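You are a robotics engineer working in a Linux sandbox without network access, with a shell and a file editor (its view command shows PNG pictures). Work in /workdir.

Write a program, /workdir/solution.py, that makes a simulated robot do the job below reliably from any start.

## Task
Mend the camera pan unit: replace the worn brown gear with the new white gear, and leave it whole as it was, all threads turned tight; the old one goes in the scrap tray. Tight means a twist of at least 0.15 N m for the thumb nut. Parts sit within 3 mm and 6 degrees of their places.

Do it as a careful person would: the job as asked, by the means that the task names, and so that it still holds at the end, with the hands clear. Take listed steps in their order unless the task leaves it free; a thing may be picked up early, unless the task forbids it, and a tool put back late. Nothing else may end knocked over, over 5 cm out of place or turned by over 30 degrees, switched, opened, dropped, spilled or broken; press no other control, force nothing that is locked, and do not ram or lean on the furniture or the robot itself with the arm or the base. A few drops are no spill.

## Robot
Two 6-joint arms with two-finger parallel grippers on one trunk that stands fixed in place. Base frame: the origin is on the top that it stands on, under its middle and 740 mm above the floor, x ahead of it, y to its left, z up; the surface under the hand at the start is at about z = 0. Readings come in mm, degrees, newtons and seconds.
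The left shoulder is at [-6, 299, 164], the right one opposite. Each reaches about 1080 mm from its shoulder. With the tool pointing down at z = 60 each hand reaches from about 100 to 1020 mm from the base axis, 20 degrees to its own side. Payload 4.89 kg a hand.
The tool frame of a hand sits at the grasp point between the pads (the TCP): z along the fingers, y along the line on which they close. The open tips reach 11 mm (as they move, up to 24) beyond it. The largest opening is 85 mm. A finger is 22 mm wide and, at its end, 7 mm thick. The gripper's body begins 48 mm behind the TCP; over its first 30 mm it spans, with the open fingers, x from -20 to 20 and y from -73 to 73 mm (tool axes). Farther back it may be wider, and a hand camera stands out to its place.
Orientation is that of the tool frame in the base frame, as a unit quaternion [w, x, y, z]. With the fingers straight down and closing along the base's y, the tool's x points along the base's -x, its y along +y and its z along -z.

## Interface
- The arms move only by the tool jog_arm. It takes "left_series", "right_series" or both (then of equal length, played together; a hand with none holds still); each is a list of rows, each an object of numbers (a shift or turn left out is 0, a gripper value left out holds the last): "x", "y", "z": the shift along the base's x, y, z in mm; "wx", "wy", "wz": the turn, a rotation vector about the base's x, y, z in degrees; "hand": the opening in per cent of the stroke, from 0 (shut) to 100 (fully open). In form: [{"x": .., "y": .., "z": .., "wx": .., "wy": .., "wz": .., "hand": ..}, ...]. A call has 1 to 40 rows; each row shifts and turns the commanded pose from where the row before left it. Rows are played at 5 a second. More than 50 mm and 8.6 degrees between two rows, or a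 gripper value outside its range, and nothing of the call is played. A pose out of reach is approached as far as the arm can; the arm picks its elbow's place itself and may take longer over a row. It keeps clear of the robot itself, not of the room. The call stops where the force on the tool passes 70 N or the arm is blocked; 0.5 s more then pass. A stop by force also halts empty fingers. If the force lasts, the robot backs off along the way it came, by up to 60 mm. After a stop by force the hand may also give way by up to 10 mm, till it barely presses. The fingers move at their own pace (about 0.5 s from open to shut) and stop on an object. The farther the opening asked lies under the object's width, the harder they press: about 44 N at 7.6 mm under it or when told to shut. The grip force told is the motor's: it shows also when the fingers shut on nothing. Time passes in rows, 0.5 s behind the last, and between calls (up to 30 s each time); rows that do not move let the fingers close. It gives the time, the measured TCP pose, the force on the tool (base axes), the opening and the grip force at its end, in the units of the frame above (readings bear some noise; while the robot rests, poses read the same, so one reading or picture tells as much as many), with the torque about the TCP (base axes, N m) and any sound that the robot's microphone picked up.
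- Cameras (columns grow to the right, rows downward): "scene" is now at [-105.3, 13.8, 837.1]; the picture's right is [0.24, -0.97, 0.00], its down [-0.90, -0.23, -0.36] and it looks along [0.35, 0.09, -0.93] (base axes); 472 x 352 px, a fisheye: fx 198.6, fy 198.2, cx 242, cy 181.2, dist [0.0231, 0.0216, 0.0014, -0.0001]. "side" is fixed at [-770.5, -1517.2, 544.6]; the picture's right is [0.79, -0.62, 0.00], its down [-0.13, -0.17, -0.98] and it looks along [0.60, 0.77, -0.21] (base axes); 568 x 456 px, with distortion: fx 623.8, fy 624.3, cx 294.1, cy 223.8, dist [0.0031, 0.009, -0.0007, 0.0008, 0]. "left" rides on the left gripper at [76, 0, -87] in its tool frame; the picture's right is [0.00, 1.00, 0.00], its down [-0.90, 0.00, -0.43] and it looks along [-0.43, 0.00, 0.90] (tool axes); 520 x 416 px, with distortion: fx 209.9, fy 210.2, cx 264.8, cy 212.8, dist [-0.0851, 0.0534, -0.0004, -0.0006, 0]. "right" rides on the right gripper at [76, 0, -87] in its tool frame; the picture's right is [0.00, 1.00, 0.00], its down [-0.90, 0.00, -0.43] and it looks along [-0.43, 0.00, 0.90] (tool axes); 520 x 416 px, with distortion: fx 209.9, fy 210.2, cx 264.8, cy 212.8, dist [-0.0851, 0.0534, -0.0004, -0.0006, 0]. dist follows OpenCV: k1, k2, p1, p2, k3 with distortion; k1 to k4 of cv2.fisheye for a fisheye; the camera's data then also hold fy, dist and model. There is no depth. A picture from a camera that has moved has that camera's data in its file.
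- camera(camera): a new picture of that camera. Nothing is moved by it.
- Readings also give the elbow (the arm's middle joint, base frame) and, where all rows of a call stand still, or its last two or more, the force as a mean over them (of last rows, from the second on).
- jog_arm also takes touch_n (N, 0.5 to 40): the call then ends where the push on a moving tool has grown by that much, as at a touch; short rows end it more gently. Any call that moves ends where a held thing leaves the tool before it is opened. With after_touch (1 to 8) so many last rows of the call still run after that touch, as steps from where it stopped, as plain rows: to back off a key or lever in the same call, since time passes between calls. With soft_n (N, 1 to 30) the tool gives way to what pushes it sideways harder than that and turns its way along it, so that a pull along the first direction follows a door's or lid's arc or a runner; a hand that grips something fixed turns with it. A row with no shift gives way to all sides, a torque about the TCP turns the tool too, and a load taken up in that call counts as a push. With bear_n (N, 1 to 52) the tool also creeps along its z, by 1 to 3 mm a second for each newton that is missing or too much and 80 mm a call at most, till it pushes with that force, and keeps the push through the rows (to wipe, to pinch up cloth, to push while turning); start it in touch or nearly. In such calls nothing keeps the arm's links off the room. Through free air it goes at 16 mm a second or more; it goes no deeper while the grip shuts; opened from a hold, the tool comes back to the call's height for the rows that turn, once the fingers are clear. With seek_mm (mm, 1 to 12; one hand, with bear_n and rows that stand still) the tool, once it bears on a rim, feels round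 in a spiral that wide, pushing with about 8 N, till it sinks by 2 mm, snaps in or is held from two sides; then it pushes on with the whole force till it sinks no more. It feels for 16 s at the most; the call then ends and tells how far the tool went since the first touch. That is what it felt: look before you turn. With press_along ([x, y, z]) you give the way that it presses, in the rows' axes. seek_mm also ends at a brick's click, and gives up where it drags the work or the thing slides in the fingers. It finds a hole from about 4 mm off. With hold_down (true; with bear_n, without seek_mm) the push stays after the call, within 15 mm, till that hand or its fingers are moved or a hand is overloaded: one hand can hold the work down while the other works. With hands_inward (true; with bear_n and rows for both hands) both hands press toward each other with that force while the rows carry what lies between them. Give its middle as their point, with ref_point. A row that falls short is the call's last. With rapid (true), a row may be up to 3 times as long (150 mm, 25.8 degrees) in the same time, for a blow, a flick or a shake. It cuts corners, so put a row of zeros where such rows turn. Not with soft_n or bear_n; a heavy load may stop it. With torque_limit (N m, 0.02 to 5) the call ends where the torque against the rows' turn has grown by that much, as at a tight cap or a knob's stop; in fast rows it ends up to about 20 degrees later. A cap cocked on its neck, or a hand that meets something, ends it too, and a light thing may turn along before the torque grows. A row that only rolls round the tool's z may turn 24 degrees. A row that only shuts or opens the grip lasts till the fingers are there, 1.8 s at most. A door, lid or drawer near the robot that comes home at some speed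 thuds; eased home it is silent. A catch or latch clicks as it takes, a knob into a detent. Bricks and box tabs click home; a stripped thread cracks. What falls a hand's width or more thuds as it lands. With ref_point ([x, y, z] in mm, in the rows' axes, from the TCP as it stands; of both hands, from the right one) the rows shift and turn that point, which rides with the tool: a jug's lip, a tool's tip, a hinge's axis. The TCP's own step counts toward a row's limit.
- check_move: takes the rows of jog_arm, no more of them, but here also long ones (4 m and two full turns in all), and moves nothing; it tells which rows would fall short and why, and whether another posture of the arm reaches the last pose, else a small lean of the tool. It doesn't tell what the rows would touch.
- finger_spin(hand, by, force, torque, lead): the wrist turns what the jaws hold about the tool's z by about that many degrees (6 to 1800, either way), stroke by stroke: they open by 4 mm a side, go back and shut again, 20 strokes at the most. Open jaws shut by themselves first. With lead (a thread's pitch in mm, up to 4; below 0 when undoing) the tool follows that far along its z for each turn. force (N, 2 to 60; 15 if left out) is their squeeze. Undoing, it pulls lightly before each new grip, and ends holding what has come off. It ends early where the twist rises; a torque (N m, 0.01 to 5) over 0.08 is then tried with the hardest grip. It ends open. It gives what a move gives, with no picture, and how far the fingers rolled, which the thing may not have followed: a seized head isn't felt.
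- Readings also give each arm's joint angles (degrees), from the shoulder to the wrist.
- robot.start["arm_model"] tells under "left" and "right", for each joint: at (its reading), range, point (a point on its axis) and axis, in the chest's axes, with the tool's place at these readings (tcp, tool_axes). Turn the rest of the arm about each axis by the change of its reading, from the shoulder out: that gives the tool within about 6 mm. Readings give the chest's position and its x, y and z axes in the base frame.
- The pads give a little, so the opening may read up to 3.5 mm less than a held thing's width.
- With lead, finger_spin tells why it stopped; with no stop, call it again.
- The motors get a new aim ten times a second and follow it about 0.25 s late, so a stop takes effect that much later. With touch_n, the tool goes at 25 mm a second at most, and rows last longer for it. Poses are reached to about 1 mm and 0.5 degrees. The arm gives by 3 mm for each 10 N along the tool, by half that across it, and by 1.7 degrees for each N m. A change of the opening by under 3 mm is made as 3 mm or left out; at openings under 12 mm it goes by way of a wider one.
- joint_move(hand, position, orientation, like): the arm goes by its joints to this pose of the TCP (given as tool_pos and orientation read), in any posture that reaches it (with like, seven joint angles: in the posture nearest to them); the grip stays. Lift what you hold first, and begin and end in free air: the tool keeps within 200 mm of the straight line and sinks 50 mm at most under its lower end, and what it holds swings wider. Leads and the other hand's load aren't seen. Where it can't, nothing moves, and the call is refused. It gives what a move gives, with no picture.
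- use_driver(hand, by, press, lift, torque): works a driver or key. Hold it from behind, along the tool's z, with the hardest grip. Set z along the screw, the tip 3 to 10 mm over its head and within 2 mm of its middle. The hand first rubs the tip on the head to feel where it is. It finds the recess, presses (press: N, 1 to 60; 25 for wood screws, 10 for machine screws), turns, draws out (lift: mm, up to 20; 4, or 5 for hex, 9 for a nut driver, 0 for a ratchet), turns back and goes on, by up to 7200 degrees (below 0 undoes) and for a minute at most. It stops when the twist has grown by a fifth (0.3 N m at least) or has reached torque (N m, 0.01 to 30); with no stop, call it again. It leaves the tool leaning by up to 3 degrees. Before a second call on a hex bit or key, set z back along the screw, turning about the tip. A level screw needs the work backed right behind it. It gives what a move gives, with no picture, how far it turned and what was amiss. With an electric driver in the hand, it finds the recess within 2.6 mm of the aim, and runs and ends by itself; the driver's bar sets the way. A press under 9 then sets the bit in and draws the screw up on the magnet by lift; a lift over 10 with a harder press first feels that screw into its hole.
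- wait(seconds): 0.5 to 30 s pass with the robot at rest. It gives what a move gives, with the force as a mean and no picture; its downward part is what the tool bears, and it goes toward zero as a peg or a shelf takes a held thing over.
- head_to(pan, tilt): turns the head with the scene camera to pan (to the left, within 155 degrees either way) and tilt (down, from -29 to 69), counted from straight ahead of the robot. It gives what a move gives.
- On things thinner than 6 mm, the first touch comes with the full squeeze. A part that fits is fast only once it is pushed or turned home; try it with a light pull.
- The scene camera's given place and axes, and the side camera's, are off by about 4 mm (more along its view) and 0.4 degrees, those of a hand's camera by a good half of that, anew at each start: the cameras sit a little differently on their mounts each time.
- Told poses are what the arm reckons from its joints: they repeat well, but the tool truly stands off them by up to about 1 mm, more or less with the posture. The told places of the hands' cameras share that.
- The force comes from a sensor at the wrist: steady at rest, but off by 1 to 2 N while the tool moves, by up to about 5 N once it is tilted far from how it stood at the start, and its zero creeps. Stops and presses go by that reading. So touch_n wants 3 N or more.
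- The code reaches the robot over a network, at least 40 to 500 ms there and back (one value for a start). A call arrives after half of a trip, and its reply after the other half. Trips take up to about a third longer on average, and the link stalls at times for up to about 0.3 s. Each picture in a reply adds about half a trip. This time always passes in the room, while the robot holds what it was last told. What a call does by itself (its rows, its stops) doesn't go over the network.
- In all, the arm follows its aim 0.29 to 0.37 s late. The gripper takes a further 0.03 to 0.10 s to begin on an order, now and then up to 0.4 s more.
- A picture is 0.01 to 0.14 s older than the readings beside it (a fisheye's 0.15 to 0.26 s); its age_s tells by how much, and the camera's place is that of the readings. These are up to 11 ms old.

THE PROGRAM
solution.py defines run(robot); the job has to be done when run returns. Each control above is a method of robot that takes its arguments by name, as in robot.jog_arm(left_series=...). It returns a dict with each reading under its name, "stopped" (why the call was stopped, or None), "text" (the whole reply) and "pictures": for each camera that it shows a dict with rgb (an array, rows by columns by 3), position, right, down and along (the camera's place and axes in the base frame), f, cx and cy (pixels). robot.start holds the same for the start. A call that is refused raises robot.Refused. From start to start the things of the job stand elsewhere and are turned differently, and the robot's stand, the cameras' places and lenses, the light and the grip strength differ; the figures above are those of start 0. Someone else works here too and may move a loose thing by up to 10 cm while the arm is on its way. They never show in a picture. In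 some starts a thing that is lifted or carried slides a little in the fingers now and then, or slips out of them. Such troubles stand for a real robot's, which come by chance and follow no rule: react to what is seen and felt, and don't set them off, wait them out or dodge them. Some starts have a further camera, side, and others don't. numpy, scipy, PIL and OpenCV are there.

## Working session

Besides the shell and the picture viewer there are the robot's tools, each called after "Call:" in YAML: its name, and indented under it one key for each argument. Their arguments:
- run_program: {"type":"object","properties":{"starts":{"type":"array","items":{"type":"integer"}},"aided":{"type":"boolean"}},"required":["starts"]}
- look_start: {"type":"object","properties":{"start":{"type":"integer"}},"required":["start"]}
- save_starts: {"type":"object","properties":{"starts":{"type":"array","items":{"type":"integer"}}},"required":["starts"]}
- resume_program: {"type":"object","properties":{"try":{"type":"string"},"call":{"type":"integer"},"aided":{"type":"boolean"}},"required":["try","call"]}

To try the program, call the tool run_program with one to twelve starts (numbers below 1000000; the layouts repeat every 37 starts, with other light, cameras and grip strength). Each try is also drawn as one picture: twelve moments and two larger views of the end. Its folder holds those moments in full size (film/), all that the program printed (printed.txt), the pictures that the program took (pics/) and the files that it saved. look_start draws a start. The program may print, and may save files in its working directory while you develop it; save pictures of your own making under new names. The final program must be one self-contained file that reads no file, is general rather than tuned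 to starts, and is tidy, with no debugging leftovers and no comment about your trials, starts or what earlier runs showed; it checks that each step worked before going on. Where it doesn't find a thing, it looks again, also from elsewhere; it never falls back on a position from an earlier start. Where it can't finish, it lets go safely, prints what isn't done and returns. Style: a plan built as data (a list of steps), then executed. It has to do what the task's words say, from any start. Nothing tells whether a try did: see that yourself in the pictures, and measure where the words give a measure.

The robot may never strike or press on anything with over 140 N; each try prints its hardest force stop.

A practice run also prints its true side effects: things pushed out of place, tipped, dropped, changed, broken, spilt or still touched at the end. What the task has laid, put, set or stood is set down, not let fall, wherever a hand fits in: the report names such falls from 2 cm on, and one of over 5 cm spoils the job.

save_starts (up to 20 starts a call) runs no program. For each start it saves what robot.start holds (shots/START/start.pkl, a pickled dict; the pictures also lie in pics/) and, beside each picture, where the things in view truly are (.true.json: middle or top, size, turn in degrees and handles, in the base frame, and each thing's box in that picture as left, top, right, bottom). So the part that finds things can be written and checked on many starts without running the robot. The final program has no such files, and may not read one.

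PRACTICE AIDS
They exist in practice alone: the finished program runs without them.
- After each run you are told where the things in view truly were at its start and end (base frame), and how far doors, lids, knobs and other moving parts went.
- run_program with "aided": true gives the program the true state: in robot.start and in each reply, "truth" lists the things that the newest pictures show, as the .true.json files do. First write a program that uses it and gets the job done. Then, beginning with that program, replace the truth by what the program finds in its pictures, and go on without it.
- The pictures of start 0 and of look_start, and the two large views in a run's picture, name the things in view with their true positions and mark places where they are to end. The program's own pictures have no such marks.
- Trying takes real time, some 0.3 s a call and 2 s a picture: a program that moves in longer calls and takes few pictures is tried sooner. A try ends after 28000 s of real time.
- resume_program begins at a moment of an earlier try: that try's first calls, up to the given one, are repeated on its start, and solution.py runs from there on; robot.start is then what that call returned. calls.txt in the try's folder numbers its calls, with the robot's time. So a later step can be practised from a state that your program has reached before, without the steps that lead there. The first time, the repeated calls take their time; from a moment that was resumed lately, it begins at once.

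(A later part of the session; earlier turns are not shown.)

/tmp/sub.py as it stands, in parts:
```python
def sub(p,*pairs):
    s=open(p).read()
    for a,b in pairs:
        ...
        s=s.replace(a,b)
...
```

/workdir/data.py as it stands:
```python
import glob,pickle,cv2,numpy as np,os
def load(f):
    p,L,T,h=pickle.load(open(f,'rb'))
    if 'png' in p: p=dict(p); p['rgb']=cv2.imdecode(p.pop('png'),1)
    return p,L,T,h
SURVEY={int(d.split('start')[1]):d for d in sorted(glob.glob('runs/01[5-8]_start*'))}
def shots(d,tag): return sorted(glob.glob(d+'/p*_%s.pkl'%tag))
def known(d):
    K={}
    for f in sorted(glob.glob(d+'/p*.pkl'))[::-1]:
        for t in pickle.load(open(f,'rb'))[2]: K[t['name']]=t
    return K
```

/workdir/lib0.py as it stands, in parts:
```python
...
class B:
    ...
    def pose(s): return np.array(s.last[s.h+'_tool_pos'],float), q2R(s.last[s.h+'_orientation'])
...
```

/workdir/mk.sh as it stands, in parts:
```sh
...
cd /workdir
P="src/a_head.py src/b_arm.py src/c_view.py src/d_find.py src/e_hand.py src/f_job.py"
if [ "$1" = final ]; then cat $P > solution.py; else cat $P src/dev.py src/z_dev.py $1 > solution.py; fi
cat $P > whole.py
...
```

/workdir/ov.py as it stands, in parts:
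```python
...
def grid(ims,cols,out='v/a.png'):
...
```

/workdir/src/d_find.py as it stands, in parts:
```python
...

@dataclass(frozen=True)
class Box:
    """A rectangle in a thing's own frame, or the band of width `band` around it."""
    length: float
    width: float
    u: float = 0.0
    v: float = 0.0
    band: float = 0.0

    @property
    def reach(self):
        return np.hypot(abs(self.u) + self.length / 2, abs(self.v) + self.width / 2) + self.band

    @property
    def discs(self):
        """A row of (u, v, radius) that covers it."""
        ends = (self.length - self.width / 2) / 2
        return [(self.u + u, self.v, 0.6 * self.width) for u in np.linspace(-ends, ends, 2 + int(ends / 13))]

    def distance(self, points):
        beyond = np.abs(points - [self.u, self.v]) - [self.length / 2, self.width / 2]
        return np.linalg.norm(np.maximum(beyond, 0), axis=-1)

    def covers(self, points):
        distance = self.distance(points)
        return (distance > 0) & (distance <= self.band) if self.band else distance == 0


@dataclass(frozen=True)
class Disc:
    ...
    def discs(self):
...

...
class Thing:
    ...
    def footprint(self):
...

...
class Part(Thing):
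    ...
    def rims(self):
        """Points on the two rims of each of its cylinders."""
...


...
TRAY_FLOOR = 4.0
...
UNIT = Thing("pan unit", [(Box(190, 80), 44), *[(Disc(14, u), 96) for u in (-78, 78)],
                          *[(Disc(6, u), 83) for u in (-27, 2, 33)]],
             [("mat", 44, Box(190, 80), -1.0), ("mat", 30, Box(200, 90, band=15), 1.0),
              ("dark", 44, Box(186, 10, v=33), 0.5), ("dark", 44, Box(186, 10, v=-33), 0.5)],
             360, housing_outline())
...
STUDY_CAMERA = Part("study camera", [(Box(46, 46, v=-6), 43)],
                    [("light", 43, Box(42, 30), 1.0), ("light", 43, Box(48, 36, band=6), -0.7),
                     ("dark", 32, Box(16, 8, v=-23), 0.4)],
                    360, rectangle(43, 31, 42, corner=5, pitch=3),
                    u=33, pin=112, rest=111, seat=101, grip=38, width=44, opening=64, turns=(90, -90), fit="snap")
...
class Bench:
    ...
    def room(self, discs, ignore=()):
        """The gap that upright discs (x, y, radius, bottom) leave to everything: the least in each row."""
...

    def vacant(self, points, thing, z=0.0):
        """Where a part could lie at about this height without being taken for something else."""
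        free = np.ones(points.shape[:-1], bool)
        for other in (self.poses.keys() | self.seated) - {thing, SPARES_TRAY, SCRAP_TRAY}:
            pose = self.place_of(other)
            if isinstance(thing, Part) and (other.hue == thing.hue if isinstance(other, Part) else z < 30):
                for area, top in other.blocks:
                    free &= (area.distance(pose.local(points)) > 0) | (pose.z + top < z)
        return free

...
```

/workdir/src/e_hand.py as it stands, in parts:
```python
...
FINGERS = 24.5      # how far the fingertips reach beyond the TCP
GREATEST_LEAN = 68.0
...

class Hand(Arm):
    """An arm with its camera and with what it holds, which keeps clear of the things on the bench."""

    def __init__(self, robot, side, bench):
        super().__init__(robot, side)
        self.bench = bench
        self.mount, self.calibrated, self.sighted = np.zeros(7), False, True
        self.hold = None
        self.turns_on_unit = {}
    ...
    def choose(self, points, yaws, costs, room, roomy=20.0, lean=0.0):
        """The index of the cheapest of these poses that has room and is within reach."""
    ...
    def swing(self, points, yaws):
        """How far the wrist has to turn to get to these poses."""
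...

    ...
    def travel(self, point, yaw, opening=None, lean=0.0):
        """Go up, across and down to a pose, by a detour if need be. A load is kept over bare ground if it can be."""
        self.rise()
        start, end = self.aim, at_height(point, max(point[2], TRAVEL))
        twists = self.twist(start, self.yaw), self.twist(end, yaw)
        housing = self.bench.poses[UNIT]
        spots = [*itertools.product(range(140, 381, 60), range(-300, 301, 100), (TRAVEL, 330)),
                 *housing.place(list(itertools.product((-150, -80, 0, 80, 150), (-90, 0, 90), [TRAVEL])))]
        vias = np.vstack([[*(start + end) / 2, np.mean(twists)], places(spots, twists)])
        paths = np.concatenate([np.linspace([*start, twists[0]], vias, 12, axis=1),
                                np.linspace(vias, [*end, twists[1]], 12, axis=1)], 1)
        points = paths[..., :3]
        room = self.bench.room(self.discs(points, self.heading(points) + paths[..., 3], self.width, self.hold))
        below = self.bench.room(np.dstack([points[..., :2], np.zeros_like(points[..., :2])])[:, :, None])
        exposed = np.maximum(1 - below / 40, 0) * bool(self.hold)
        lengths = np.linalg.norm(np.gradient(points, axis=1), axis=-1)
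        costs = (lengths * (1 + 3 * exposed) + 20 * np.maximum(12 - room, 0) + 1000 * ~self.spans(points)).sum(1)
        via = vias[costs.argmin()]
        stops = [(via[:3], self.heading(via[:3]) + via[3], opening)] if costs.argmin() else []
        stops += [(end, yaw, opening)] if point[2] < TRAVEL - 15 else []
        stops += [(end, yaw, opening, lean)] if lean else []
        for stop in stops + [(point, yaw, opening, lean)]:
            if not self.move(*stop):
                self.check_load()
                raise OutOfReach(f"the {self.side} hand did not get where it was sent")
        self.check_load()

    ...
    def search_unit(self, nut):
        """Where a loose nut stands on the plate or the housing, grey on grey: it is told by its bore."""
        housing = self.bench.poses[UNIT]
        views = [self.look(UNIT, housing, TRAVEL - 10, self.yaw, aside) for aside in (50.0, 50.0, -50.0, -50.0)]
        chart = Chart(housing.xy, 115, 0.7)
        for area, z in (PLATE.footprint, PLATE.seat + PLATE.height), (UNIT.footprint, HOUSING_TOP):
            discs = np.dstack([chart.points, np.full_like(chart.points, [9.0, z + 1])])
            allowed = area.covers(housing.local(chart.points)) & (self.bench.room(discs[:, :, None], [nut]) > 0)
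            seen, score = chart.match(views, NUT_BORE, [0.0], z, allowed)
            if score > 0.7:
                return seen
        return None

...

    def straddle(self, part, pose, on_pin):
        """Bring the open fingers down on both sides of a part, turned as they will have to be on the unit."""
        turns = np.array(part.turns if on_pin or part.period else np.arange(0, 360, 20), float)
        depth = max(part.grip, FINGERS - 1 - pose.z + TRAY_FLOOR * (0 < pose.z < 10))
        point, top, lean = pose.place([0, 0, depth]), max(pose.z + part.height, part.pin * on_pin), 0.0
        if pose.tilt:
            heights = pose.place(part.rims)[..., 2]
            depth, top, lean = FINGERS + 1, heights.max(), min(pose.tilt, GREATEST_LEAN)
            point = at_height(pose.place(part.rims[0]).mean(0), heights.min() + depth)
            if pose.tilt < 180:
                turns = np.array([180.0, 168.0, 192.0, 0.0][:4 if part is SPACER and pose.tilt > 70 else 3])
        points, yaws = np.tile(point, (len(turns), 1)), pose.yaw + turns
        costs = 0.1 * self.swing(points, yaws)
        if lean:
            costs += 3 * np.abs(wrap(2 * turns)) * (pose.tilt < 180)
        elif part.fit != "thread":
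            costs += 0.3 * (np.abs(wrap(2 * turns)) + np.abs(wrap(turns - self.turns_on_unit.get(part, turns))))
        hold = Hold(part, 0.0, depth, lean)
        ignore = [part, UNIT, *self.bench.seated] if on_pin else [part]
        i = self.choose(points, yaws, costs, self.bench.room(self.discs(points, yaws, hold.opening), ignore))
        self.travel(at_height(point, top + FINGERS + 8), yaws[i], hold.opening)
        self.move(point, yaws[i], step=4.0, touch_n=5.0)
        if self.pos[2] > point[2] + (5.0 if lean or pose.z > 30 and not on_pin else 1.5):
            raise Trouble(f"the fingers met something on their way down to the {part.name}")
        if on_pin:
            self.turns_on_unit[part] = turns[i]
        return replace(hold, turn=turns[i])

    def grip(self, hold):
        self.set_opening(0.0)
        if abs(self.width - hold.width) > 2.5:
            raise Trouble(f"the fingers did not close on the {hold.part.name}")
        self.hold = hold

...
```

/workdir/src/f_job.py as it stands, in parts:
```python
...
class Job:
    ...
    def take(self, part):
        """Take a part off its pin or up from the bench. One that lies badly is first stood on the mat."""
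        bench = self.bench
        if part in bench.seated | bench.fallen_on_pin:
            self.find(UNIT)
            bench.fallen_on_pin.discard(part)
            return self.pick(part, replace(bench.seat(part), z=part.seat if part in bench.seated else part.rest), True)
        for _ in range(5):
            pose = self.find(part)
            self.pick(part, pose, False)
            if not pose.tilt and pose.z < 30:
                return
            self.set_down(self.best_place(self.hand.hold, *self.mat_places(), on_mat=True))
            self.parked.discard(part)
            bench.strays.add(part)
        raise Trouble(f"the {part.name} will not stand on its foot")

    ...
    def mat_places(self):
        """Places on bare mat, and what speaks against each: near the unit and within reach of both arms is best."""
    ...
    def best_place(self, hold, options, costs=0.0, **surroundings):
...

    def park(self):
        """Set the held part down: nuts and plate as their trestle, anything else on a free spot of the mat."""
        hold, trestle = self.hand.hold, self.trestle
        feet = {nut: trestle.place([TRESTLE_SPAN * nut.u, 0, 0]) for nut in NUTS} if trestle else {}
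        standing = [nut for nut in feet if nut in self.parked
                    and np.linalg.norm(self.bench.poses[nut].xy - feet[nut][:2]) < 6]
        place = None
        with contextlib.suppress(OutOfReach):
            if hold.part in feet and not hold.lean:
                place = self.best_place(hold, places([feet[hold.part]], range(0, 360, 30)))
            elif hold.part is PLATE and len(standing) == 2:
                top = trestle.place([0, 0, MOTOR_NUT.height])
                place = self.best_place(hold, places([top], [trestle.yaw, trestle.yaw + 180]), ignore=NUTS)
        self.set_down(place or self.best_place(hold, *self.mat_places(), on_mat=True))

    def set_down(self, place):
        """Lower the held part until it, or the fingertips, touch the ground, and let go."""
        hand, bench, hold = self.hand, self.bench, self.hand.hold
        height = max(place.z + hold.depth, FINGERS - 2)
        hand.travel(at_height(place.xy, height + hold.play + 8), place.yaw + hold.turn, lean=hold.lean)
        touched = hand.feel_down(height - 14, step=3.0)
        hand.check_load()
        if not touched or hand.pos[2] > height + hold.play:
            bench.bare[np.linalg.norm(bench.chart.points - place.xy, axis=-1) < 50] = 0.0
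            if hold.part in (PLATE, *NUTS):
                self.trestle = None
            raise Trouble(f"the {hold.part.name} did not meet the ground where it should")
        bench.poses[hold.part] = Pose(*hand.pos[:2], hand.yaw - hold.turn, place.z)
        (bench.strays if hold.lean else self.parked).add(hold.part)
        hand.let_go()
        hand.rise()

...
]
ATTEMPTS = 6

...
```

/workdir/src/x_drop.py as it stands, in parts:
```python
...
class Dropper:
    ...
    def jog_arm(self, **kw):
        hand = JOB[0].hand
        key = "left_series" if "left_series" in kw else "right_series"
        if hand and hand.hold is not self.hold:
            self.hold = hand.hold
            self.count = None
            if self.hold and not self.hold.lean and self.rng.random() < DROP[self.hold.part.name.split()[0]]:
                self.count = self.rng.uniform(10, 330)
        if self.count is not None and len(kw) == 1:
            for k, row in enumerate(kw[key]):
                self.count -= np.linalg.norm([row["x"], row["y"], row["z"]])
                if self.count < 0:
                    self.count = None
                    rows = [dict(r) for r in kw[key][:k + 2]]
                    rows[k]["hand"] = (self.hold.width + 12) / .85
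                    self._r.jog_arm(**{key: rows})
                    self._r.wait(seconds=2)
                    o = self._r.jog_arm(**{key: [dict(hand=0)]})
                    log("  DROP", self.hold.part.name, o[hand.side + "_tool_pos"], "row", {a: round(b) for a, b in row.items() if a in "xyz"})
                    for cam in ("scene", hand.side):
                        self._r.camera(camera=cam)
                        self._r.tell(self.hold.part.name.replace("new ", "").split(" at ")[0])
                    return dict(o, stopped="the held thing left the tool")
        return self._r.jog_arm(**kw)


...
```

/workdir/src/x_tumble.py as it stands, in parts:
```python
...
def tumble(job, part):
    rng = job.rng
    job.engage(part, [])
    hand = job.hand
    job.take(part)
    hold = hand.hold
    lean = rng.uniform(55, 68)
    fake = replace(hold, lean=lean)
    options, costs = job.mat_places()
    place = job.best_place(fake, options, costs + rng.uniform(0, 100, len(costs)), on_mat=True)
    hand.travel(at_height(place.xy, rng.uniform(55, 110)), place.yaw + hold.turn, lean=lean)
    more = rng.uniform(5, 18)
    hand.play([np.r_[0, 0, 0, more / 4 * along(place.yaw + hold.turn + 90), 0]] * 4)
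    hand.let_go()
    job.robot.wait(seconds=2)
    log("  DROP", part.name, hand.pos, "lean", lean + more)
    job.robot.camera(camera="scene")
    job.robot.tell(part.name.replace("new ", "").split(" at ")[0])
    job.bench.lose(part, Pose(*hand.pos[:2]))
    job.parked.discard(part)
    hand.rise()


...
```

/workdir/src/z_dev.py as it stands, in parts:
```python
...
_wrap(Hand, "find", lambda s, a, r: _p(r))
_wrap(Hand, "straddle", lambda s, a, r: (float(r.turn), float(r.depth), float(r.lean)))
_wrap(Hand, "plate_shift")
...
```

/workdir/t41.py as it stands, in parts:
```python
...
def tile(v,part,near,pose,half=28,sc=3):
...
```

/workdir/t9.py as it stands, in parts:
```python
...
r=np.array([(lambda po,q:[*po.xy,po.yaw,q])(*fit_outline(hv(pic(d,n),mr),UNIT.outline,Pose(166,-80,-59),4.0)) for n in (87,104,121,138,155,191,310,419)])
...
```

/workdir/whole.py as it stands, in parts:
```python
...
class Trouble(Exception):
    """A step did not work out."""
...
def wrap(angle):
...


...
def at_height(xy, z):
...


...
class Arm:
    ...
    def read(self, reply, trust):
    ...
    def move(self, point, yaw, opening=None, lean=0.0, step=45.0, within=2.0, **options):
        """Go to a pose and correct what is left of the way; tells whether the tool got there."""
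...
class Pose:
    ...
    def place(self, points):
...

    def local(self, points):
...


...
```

Call:
run_program:
  starts: [4,9,15,19,33,12]
  aided: true

```text
start 4: the program ran to its end; ended at 1749 s after 708 calls; force stops 0; side effects: none; picture: runs/034_start4/film.png
truly, at the start (base frame, mm): pan unit housing middle [234.0, 0.0, 48.0], turned -87.0 degrees; white gear middle [223.0, 213.0, 15.0], turned -84.0 degrees; blue gear middle [234.0, -2.0, 65.0], turned -87.0 degrees; brass output gear middle [236.0, -33.0, 87.0], turned -87.0 degrees; bearing plate middle [234.0, 0.0, 81.0], turned -87.0 degrees; thumb nut middle [229.0, 78.0, 92.0], turned -87.0 degrees; thumb nut middle [238.0, -78.0, 92.0], turned -87.0 degrees; study camera middle [230.0, -34.0, 123.0], turned -87.0 degrees; worn brown gear middle [232.0, 27.0, 57.0], turned -87.0 degrees; pan scrap top [149.0, -265.0, 4.0], turned -83.0 degrees; pan unit leaflet middle [520.0, 38.0, 133.0], turned -87.0 degrees; spares tray middle [223.0, 213.0, 9.0], turned -84.0 degrees
truly, at the end (base frame, mm): pan unit housing middle [232.0, 1.0, 48.0], turned -86.0 degrees; white gear middle [231.0, 28.0, 57.0], turned 91.0 degrees; blue gear middle [233.0, 0.0, 65.0], turned -86.0 degrees; brass output gear middle [235.0, -32.0, 87.0], turned -87.0 degrees; bearing plate middle [233.0, 1.0, 81.0], turned -86.0 degrees; thumb nut middle [227.0, 79.0, 92.0], turned -23.0 degrees; thumb nut middle [237.0, -76.0, 92.0], turned -56.0 degrees; study camera middle [229.0, -32.0, 123.0], turned -86.0 degrees; worn brown gear middle [150.0, -265.0, 15.0], turned -69.0 degrees; pan scrap top [149.0, -265.0, 4.0], turned -83.0 degrees
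scrap the worn brown gear: the worn brown gear slipped out of the fingers
scrap the worn brown gear: the worn brown gear slipped out of the fingers
put on the thumb nut at the output end: the thumb nut at the output end slipped out of the fingers
put on the thumb nut at the output end: the thumb nut at the output end did not come off its stud
put on the thumb nut at the output end: the thumb nut at the output end slipped out of the fingers
put on the thumb nut at the output end: the thumb nut at the output end did not come off its stud
put on the thumb nut at the output end: the thumb nut at the output end slipped out of the fingers
The worn gear is in the scrap tray, and the unit is whole again with the new gear in it.

start 9: the program ran to its end; ended at 1240 s after 630 calls; force stops 0; side effects: none; picture: runs/034_start9/film.png
truly, at the start (base frame, mm): pan unit housing middle [168.0, 31.0, 48.0], turned -112.0 degrees; white gear middle [248.0, 320.0, 15.0], turned -65.0 degrees; blue gear middle [167.0, 29.0, 65.0], turned -112.0 degrees; brass output gear middle [156.0, 0.0, 87.0], turned -112.0 degrees; bearing plate middle [168.0, 31.0, 81.0], turned -112.0 degrees; thumb nut middle [197.0, 103.0, 92.0], turned -112.0 degrees; thumb nut middle [139.0, -42.0, 92.0], turned -112.0 degrees; study camera middle [150.0, 2.0, 123.0], turned -112.0 degrees; worn brown gear middle [178.0, 56.0, 57.0], turned -112.0 degrees; pan scrap top [163.0, -269.0, 4.0], turned -73.0 degrees; pan unit leaflet middle [500.0, -108.0, 133.0], turned -84.0 degrees
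truly, at the end (base frame, mm): pan unit housing middle [168.0, 30.0, 48.0], turned -112.0 degrees; white gear middle [248.0, 320.0, 15.0], turned -65.0 degrees; blue gear middle [242.0, 26.0, 11.0], turned 39.0 degrees; brass output gear middle [261.0, 160.0, 25.0], turned -90.0 degrees; bearing plate middle [280.0, -120.0, 21.0], turned -60.0 degrees; thumb nut middle [308.0, -168.0, 9.0], turned -45.0 degrees; thumb nut middle [253.0, -73.0, 9.0], turned -113.0 degrees; study camera middle [275.0, 23.0, 22.0], turned -119.0 degrees; worn brown gear middle [178.0, 55.0, 57.0], turned -112.0 degrees; pan scrap top [163.0, -269.0, 4.0], turned -73.0 degrees
take off the thumb nut at the output end: the thumb nut at the output end slipped out of the fingers
take off the thumb nut at the output end: the thumb nut at the output end slipped out of the fingers
take off the thumb nut at the output end: the fingers did not close on the thumb nut at the output end
take off the thumb nut at the motor end: the thumb nut at the motor end slipped out of the fingers
take off the spacer: the spacer slipped out of the fingers
take off the blue gear: the blue gear slipped out of the fingers
take off the blue gear: the right hand has no room or reach
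take off the blue gear: the left hand has no room or reach
take off the blue gear: the right hand has no room or reach
take off the blue gear: the left hand has no room or reach
take off the blue gear: the right hand has no room or reach
take off the blue gear: the left hand has no room or reach
take off the blue gear: the right hand has no room or reach
take off the blue gear: the left hand has no room or reach
Not done: take off the blue gear; scrap the worn brown gear; put on the new white gear; put on the blue gear; put on the brass output gear; put on the spacer; put on the bearing plate; put on the thumb nut at the motor end; tighten the thumb nut at the motor end; put on the thumb nut at the output end; tighten the thumb nut at the output end; put on the study camera

start 15: the program ran to its end; ended at 1892 s after 853 calls; force stops 0; side effects: none; picture: runs/034_start15/film.png
truly, at the start (base frame, mm): pan unit housing middle [193.0, 34.0, 48.0], turned -91.0 degrees; white gear middle [208.0, 227.0, 15.0], turned -104.0 degrees; blue gear middle [193.0, 32.0, 65.0], turned -91.0 degrees; brass output gear middle [192.0, 1.0, 87.0], turned -91.0 degrees; bearing plate middle [193.0, 34.0, 81.0], turned -91.0 degrees; thumb nut middle [193.0, 112.0, 92.0], turned -91.0 degrees; thumb nut middle [192.0, -44.0, 92.0], turned -91.0 degrees; study camera middle [186.0, 1.0, 123.0], turned -91.0 degrees; worn brown gear middle [193.0, 61.0, 57.0], turned -91.0 degrees; pan scrap top [330.0, -328.0, 4.0], turned -88.0 degrees; pan unit leaflet middle [487.0, 99.0, 133.0], turned -77.0 degrees; scrap tray middle [330.0, -328.0, 9.0], turned -88.0 degrees
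truly, at the end (base frame, mm): pan unit housing middle [191.0, 33.0, 48.0], turned -91.0 degrees; white gear middle [192.0, 60.0, 57.0], turned 144.0 degrees; blue gear middle [190.0, 31.0, 65.0], turned 25.0 degrees; brass output gear middle [190.0, 0.0, 87.0], turned -91.0 degrees; orange spacer middle [192.0, 59.0, 72.0], turned -75.0 degrees; bearing plate middle [191.0, 33.0, 80.0], turned -91.0 degrees; thumb nut middle [193.0, 111.0, 92.0], turned 71.0 degrees; thumb nut middle [189.0, -45.0, 92.0], turned -170.0 degrees; study camera middle [184.0, 0.0, 123.0], turned -91.0 degrees; worn brown gear middle [330.0, -330.0, 15.0], turned -89.0 degrees; pan scrap top [330.0, -328.0, 4.0], turned -88.0 degrees
take off the thumb nut at the motor end: the thumb nut at the motor end slipped out of the fingers
take off the spacer: the spacer slipped out of the fingers
take off the blue gear: the blue gear slipped out of the fingers
take off the blue gear: the right hand has no room or reach
take off the blue gear: the blue gear slipped out of the fingers
put on the new white gear: the fingers did not close on the new white gear
put on the blue gear: the blue gear slipped out of the fingers
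put on the blue gear: the fingers did not close on the blue gear
put on the spacer: the spacer slipped out of the fingers
put on the spacer: the spacer slipped out of the fingers
The worn gear is in the scrap tray, and the unit is whole again with the new gear in it.

start 19: the program ran to its end; ended at 1560 s after 839 calls; force stops 0; side effects: none; picture: runs/034_start19/film.png
truly, at the start (base frame, mm): pan unit housing middle [160.0, 66.0, 48.0], turned -61.0 degrees; white gear middle [233.0, 320.0, 15.0], turned -101.0 degrees; blue gear middle [161.0, 64.0, 65.0], turned -61.0 degrees; brass output gear middle [176.0, 37.0, 87.0], turned -61.0 degrees; bearing plate middle [160.0, 66.0, 81.0], turned -61.0 degrees; thumb nut middle [123.0, 134.0, 92.0], turned -61.0 degrees; thumb nut middle [198.0, -3.0, 92.0], turned -61.0 degrees; study camera middle [171.0, 34.0, 123.0], turned -61.0 degrees; worn brown gear middle [148.0, 89.0, 57.0], turned -61.0 degrees; pan scrap top [213.0, -143.0, 4.0], turned -171.0 degrees; pan unit leaflet middle [485.0, 55.0, 133.0], turned -77.0 degrees; spares tray middle [233.0, 320.0, 9.0], turned -101.0 degrees
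truly, at the end (base frame, mm): pan unit housing middle [159.0, 65.0, 48.0], turned -62.0 degrees; white gear middle [147.0, 89.0, 57.0], turned -165.0 degrees; brass output gear middle [175.0, 35.0, 87.0], turned -62.0 degrees; bearing plate middle [159.0, 65.0, 81.0], turned -62.0 degrees; thumb nut middle [343.0, -36.0, 11.0], turned -89.0 degrees; thumb nut middle [271.0, 28.0, 9.0], turned 31.0 degrees; study camera middle [233.0, 137.0, 22.0], turned -60.0 degrees; worn brown gear middle [215.0, -143.0, 15.0], turned -90.0 degrees; pan scrap top [213.0, -143.0, 4.0], turned -171.0 degrees
take off the thumb nut at the output end: the thumb nut at the output end slipped out of the fingers
put on the new white gear: the new white gear slipped out of the fingers
put on the new white gear: the fingers met something on their way down to the new white gear
put on the new white gear: the new white gear slipped out of the fingers
put on the new white gear: the new white gear slipped out of the fingers
put on the blue gear: the blue gear slipped out of the fingers
put on the spacer: the spacer slipped out of the fingers
put on the thumb nut at the motor end: the thumb nut at the motor end slipped out of the fingers
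put on the thumb nut at the motor end: the right hand has no room or reach
put on the thumb nut at the motor end: the left hand has no room or reach
put on the thumb nut at the motor end: the right hand has no room or reach
put on the thumb nut at the motor end: the left hand has no room or reach
put on the thumb nut at the motor end: the right hand has no room or reach
put on the thumb nut at the motor end: the left hand has no room or reach
put on the thumb nut at the motor end: the right hand has no room or reach
put on the thumb nut at the motor end: the left hand has no room or reach
Not done: put on the thumb nut at the motor end; tighten the thumb nut at the motor end; put on the thumb nut at the output end; tighten the thumb nut at the output end; put on the study camera

start 33: the program ran to its end; ended at 1970 s after 871 calls; force stops 0; side effects: none; picture: runs/034_start33/film.png
truly, at the start (base frame, mm): pan unit housing middle [265.0, 54.0, 48.0], turned -64.0 degrees; white gear middle [221.0, 278.0, 15.0], turned -68.0 degrees; blue gear middle [266.0, 52.0, 65.0], turned -64.0 degrees; brass output gear middle [279.0, 24.0, 87.0], turned -64.0 degrees; bearing plate middle [265.0, 54.0, 81.0], turned -64.0 degrees; thumb nut middle [231.0, 124.0, 92.0], turned -64.0 degrees; thumb nut middle [299.0, -16.0, 92.0], turned -64.0 degrees; study camera middle [274.0, 22.0, 123.0], turned -64.0 degrees; worn brown gear middle [253.0, 78.0, 57.0], turned -64.0 degrees; pan scrap top [235.0, -202.0, 4.0], turned 165.0 degrees; pan unit leaflet middle [477.0, 45.0, 133.0], turned -87.0 degrees; spares tray middle [221.0, 278.0, 9.0], turned -68.0 degrees
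truly, at the end (base frame, mm): pan unit housing middle [263.0, 52.0, 48.0], turned -64.0 degrees; white gear middle [252.0, 77.0, 57.0], turned 117.0 degrees; blue gear middle [264.0, 51.0, 65.0], turned -176.0 degrees; brass output gear middle [278.0, 23.0, 87.0], turned 80.0 degrees; bearing plate middle [263.0, 53.0, 80.0], turned -64.0 degrees; thumb nut middle [229.0, 123.0, 92.0], turned -124.0 degrees; thumb nut middle [297.0, -18.0, 92.0], turned 73.0 degrees; study camera middle [97.0, 4.0, 22.0], turned -129.0 degrees; worn brown gear middle [236.0, -199.0, 15.0], turned -83.0 degrees; pan scrap top [235.0, -203.0, 4.0], turned 165.0 degrees
take off the thumb nut at the motor end: the thumb nut at the motor end slipped out of the fingers
take off the blue gear: the blue gear slipped out of the fingers
scrap the worn brown gear: the worn brown gear slipped out of the fingers
scrap the worn brown gear: the fingers met something on their way down to the worn brown gear
scrap the worn brown gear: the fingers met something on their way down to the worn brown gear
put on the brass output gear: the brass output gear slipped out of the fingers
put on the brass output gear: the fingers did not close on the brass output gear
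put on the brass output gear: the brass output gear slipped out of the fingers
put on the spacer: the spacer slipped out of the fingers
put on the study camera: the right hand has no room or reach
put on the study camera: the left hand has no room or reach
put on the study camera: the right hand has no room or reach
put on the study camera: the left hand has no room or reach
put on the study camera: the right hand has no room or reach
put on the study camera: the left hand has no room or reach
put on the study camera: the right hand has no room or reach
put on the study camera: the left hand has no room or reach
put on the study camera: the right hand has no room or reach
Not done: put on the study camera

start 12: the program ran to its end; ended at 1642 s after 534 calls; force stops 0; side effects: none; picture: runs/034_start12/film.png
truly, at the start (base frame, mm): pan unit housing middle [211.0, -89.0, 48.0], turned -113.0 degrees; white gear middle [305.0, 303.0, 15.0], turned -61.0 degrees; blue gear middle [210.0, -91.0, 65.0], turned -113.0 degrees; brass output gear middle [198.0, -119.0, 87.0], turned -113.0 degrees; bearing plate middle [211.0, -89.0, 81.0], turned -113.0 degrees; thumb nut middle [242.0, -17.0, 92.0], turned -113.0 degrees; thumb nut middle [180.0, -161.0, 92.0], turned -113.0 degrees; study camera middle [192.0, -117.0, 123.0], turned -113.0 degrees; worn brown gear middle [221.0, -64.0, 57.0], turned -113.0 degrees; pan scrap top [217.0, -365.0, 4.0], turned -129.0 degrees; pan unit leaflet middle [513.0, 44.0, 133.0], turned -91.0 degrees; scrap tray middle [217.0, -365.0, 9.0], turned -129.0 degrees
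truly, at the end (base frame, mm): pan unit housing middle [208.0, -87.0, 48.0], turned -113.0 degrees; white gear middle [219.0, -62.0, 57.0], turned 65.0 degrees; blue gear middle [207.0, -89.0, 65.0], turned -113.0 degrees; brass output gear middle [195.0, -117.0, 87.0], turned 72.0 degrees; bearing plate middle [208.0, -87.0, 80.0], turned -113.0 degrees; thumb nut middle [239.0, -15.0, 92.0], turned -142.0 degrees; thumb nut middle [178.0, -159.0, 92.0], turned -46.0 degrees; study camera middle [190.0, -115.0, 123.0], turned -113.0 degrees; worn brown gear middle [215.0, -365.0, 15.0], turned -121.0 degrees; pan scrap top [217.0, -365.0, 4.0], turned -129.0 degrees
take off the thumb nut at the output end: the thumb nut at the output end slipped out of the fingers
take off the brass output gear: the brass output gear slipped out of the fingers
scrap the worn brown gear: the worn brown gear slipped out of the fingers
The worn gear is in the scrap tray, and the unit is whole again with the new gear in it.
```

```bash
cd /workdir && for s in 9 19 33; do n=$(grep -n "!! straddle.*OutOfReach" runs/034_start$s/log.txt | tail -1 | cut -d: -f1); sed -n "$((n-7)),$((n))p" runs/034_start$s/log.txt | grep -v "jog_" | cut -c1-230; done; grep -A12 "== take_off study" runs/034_start33/log.txt | head -0; grep -m2 "TOUCH" runs/034_start33/log.txt | cut -c1-90; python3 - <<'E'
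from ov import *
ims=[]
for s in (9,19,33):
    d='runs/034_start%d'%s
    for f in sorted(glob.glob(d+'/p*.pkl'))[-2:]:
        p,L,T,h=load(f)
        ims.append((255*(p['rgb']/255)**.6).astype(np.uint8)[:260,:,::-1])
grid(ims,2)
E
```

```text
  #627 picture left 
     match (240.29 25.63 yaw 0.00 z 0.0) score 0.87
     share blue 0.09
     share red 0.00
     outline (242.33 25.36 yaw 0.00 z 0.0) share 0.75
   > find blue gear (242.33 25.36 yaw 0.00 z 0.0)
     T blue gear [242.0, 26.0, 11.0] 39.0 0 [0.0, 22.0]
  !! straddle blue gear OutOfReach('the left hand has no room or reach')
  #836 picture left 
     body thumb nut at the motor end near (344.62 -35.96 yaw 0.00 z 0.0) -> (333.61 -36.67 yaw -0.35 z 11.3 tilt 91) [342.6, -36.7, 11.2] unit (159.56 64.39 yaw -61.76 z 0.0)
   > find thumb nut at the motor end (333.61 -36.67 yaw -0.35 z 11.3 tilt 91)
     T thumb nut [343.0, -36.0, 11.0] -89.0 90 [-4.0, 26.0]
     T thumb nut [271.0, 28.0, 9.0] 31.0 0 [0.0, 18.0]
  !! straddle thumb nut at the motor end OutOfReach('the left hand has no room or reach')
  #868 picture right 
     match (102.32 0.38 yaw -129.20 z 0.0) score 1.00
     share blue 0.00
     share red 0.00
     outline (101.99 0.55 yaw -129.15 z 0.0) share 1.00
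   > find study camera (101.99 0.55 yaw -129.15 z 0.0)
     T study camera [97.0, 4.0, 22.0] -129.0 0 [0.0, 43.0]
  !! straddle study camera OutOfReach('the right hand has no room or reach')
  #45 70s jog_ r [160.0, -40.8, 38.1] yaw 150.3 F[0.2, 0.5, 0.2] M[-0.08, 0.0, 0.0] w43.9 
  #66 284s jog_ r [72.9, 187.0, 27.5] yaw -120.1 F[0.9, 0.2, 0.6] M[0.0, 0.13, 0.01] w22.1
```

View /workdir/v/a.png

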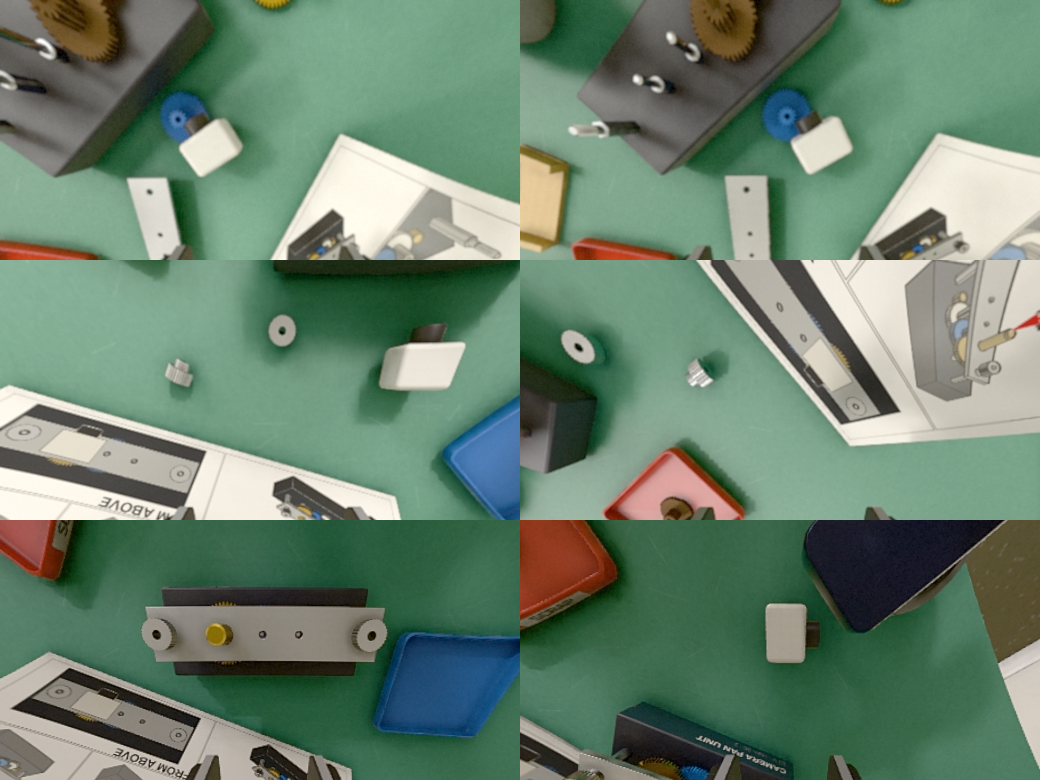

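```bash
cd /workdir && python3 - <<'E'
from sub import sub
s=open('src/e_hand.py').read()
a=s.index('@dataclass(frozen=True)\nclass Hold'); b=s.index('class Hand(Arm)')
s=s[:a]+'''@dataclass(frozen=True)
class Hold:
    """How a part sits in the fingers."""
    part: Part
    turn: float             # yaw of the hand against the part
    depth: float            # how far the part's foot is below the TCP
    tilt: float = 0.0       # of a tumbled part, which is held across its disc
    makeshift: bool = False     # good only for getting the part out of a tight spot

    @property
    def lean(self):
        """The lean of the hand that brings the part back towards its foot."""
        return 0.0 if self.makeshift else min(self.tilt, GREATEST_LEAN)

    @property
    def width(self):
        return self.part.footprint.diameter if self.tilt else self.part.width

    @property
    def opening(self):
        return self.width + 16 if self.tilt else self.part.opening

    @property
    def play(self):
        """How far the part may have slid down without leaving the fingers."""
        return self.part.height + FINGERS - self.depth


'''+s[b:]
a=s.index('    def straddle'); b=s.index('    def grip(')
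s=s[:a]+'''    def straddle(self, part, pose, on_pin):
        """Bring the open fingers down on both sides of a part, turned if possible as they will have to be later."""
        depth = max(part.grip, FINGERS - 1 - pose.z + TRAY_FLOOR * (0 < pose.z < 10))
        point, top = pose.place([0, 0, depth]), max(pose.z + part.height, part.pin * on_pin)
        proper, makeshift = part.turns if on_pin or part.period else range(0, 360, 20), ()
        if part is STUDY_CAMERA and not on_pin:
            makeshift = 0, 180
        elif pose.tilt:
            heights = pose.place(part.rims)[..., 2]
            depth, top = FINGERS + 1, heights.max()
            point = at_height(pose.place(part.rims[0]).mean(0), heights.min() + depth)
            if pose.tilt < 180:
                proper, makeshift = (180, 168, 192), (0, 12, -12)
        holds = [Hold(part, turn, depth, pose.tilt, turn in makeshift) for turn in (*proper, *makeshift)]
        turns = np.array([hold.turn for hold in holds], float)
        points, yaws = np.tile(point, (len(turns), 1)), pose.yaw + turns
        costs = 0.1 * self.swing(points, yaws) + 1000 * np.isin(turns, makeshift)
        if pose.tilt or part.fit != "thread":
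            costs += 0.3 * np.abs(wrap(2 * turns))
        if not pose.tilt and part.fit != "thread":
            costs += 0.3 * np.abs(wrap(turns - self.turns_on_unit.get(part, turns)))
        ignore = [part, UNIT, *self.bench.seated] if on_pin else [part]
        i = self.choose(points, yaws, costs, self.bench.room(self.discs(points, yaws, holds[0].opening), ignore))
        self.travel(at_height(point, top + FINGERS + 8), yaws[i], holds[i].opening)
        self.move(point, yaws[i], step=4.0, touch_n=5.0)
        if self.pos[2] > point[2] + (5.0 if pose.tilt or pose.z > 30 and not on_pin else 1.5):
            raise Trouble(f"the fingers met something on their way down to the {part.name}")
        if on_pin:
            self.turns_on_unit[part] = turns[i]
        return holds[i]

'''+s[b:]
open('src/e_hand.py','w').write(s)
sub('src/e_hand.py',
('''        below = self.bench.room(np.dstack([points[..., :2], np.zeros_like(points[..., :2])])[:, :, None])
        exposed = np.maximum(1 - below / 40, 0) * bool(self.hold)
''','''        exposed = np.maximum(1 - self.bench.gap(points) / 40, 0) * bool(self.hold)
'''),
('''            discs = np.dstack([chart.points, np.full_like(chart.points, [9.0, z + 1])])
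            allowed = area.covers(housing.local(chart.points)) & (self.bench.room(discs[:, :, None], [nut]) > 0)
''','''            allowed = area.covers(housing.local(chart.points)) & (self.bench.gap(chart.points, 9.0, z + 1, [nut]) > 0)
'''))
sub('src/d_find.py',
('''    def vacant(self''','''    def gap(self, points, radius=0.0, bottom=0.0, ignore=()):
        """The gap that one upright disc leaves at each of these points."""
        points = points[..., None, :2]
        return self.room(np.concatenate([points, np.full_like(points, [radius, bottom])], -1), ignore)

    def vacant(self'''))
sub('src/f_job.py',
('''            if not pose.tilt and pose.z < 30:
                return
            self.set_down(self.best_place(self.hand.hold, *self.mat_places(), on_mat=True))
            self.parked.discard(part)
            bench.strays.add(part)
''','''            hold = self.hand.hold
            if not (hold.tilt or hold.makeshift or pose.z > 30):
                return
            options, costs = self.mat_places()
            costs -= 10 * np.minimum(bench.gap(options, 110.0, 70.0), 0)
            self.set_down(self.best_place(hold, options, costs, on_mat=True))
            self.parked.discard(part)
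            bench.strays.add(part)
'''),
('''One that lies badly is first stood on the mat."""''','''One that lies badly is first stood on open mat."""'''),
('if hold.part in feet and not hold.lean:','if hold.part in feet and not hold.tilt:'),
('(bench.strays if hold.lean else self.parked)','(bench.strays if hold.tilt else self.parked)'),
('ATTEMPTS = 6','ATTEMPTS = 8'))
sub('src/x_tumble.py',('fake = replace(hold, lean=lean)','fake = replace(hold, tilt=lean)'))
sub('src/z_dev.py',('float(r.lean))','float(r.lean), r.makeshift)'))
sub('src/x_drop.py',('not self.hold.lean','not self.hold.tilt and not self.hold.makeshift'))
E
./mk.sh src/x_drop.py; timeout 500 python3 mock.py 0 1 8 29 | cut -c1-150; grep -n "" runs/034_start33/calls.txt | sed -n '1,3p'
```

```text
1619 solution.py
 0 -rrrrrrrrrrrrrrrrrrr-  443s cal7 plate z18 d193 {'room': ((6.5), [184.0, -107.0, 173.0], 'take off the study camera')}
 1 -rrrrrrrrrrrrrrrrrrr-  420s cal6 plate z18 d164 {'room': ((6.5), [240.0, 102.0, 173.0], 'take off the study camera')}
 8 -lllllllllrlllllllll-  477s cal7 plate z18 d186 cal7 {'room': ((6.5), [237.0, -195.0, 173.0], 'take off the study camera')}
29 -lllllllllrlllllllll-  466s cal7 plate z18 d183 cal7 {'room': ((6.5), [241.0, -81.0, 173.0], 'take off the study camera')}
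1:1 1.8 s jog_arm
2:2 5.8 s jog_arm
3:3 7.7 s jog_arm
```

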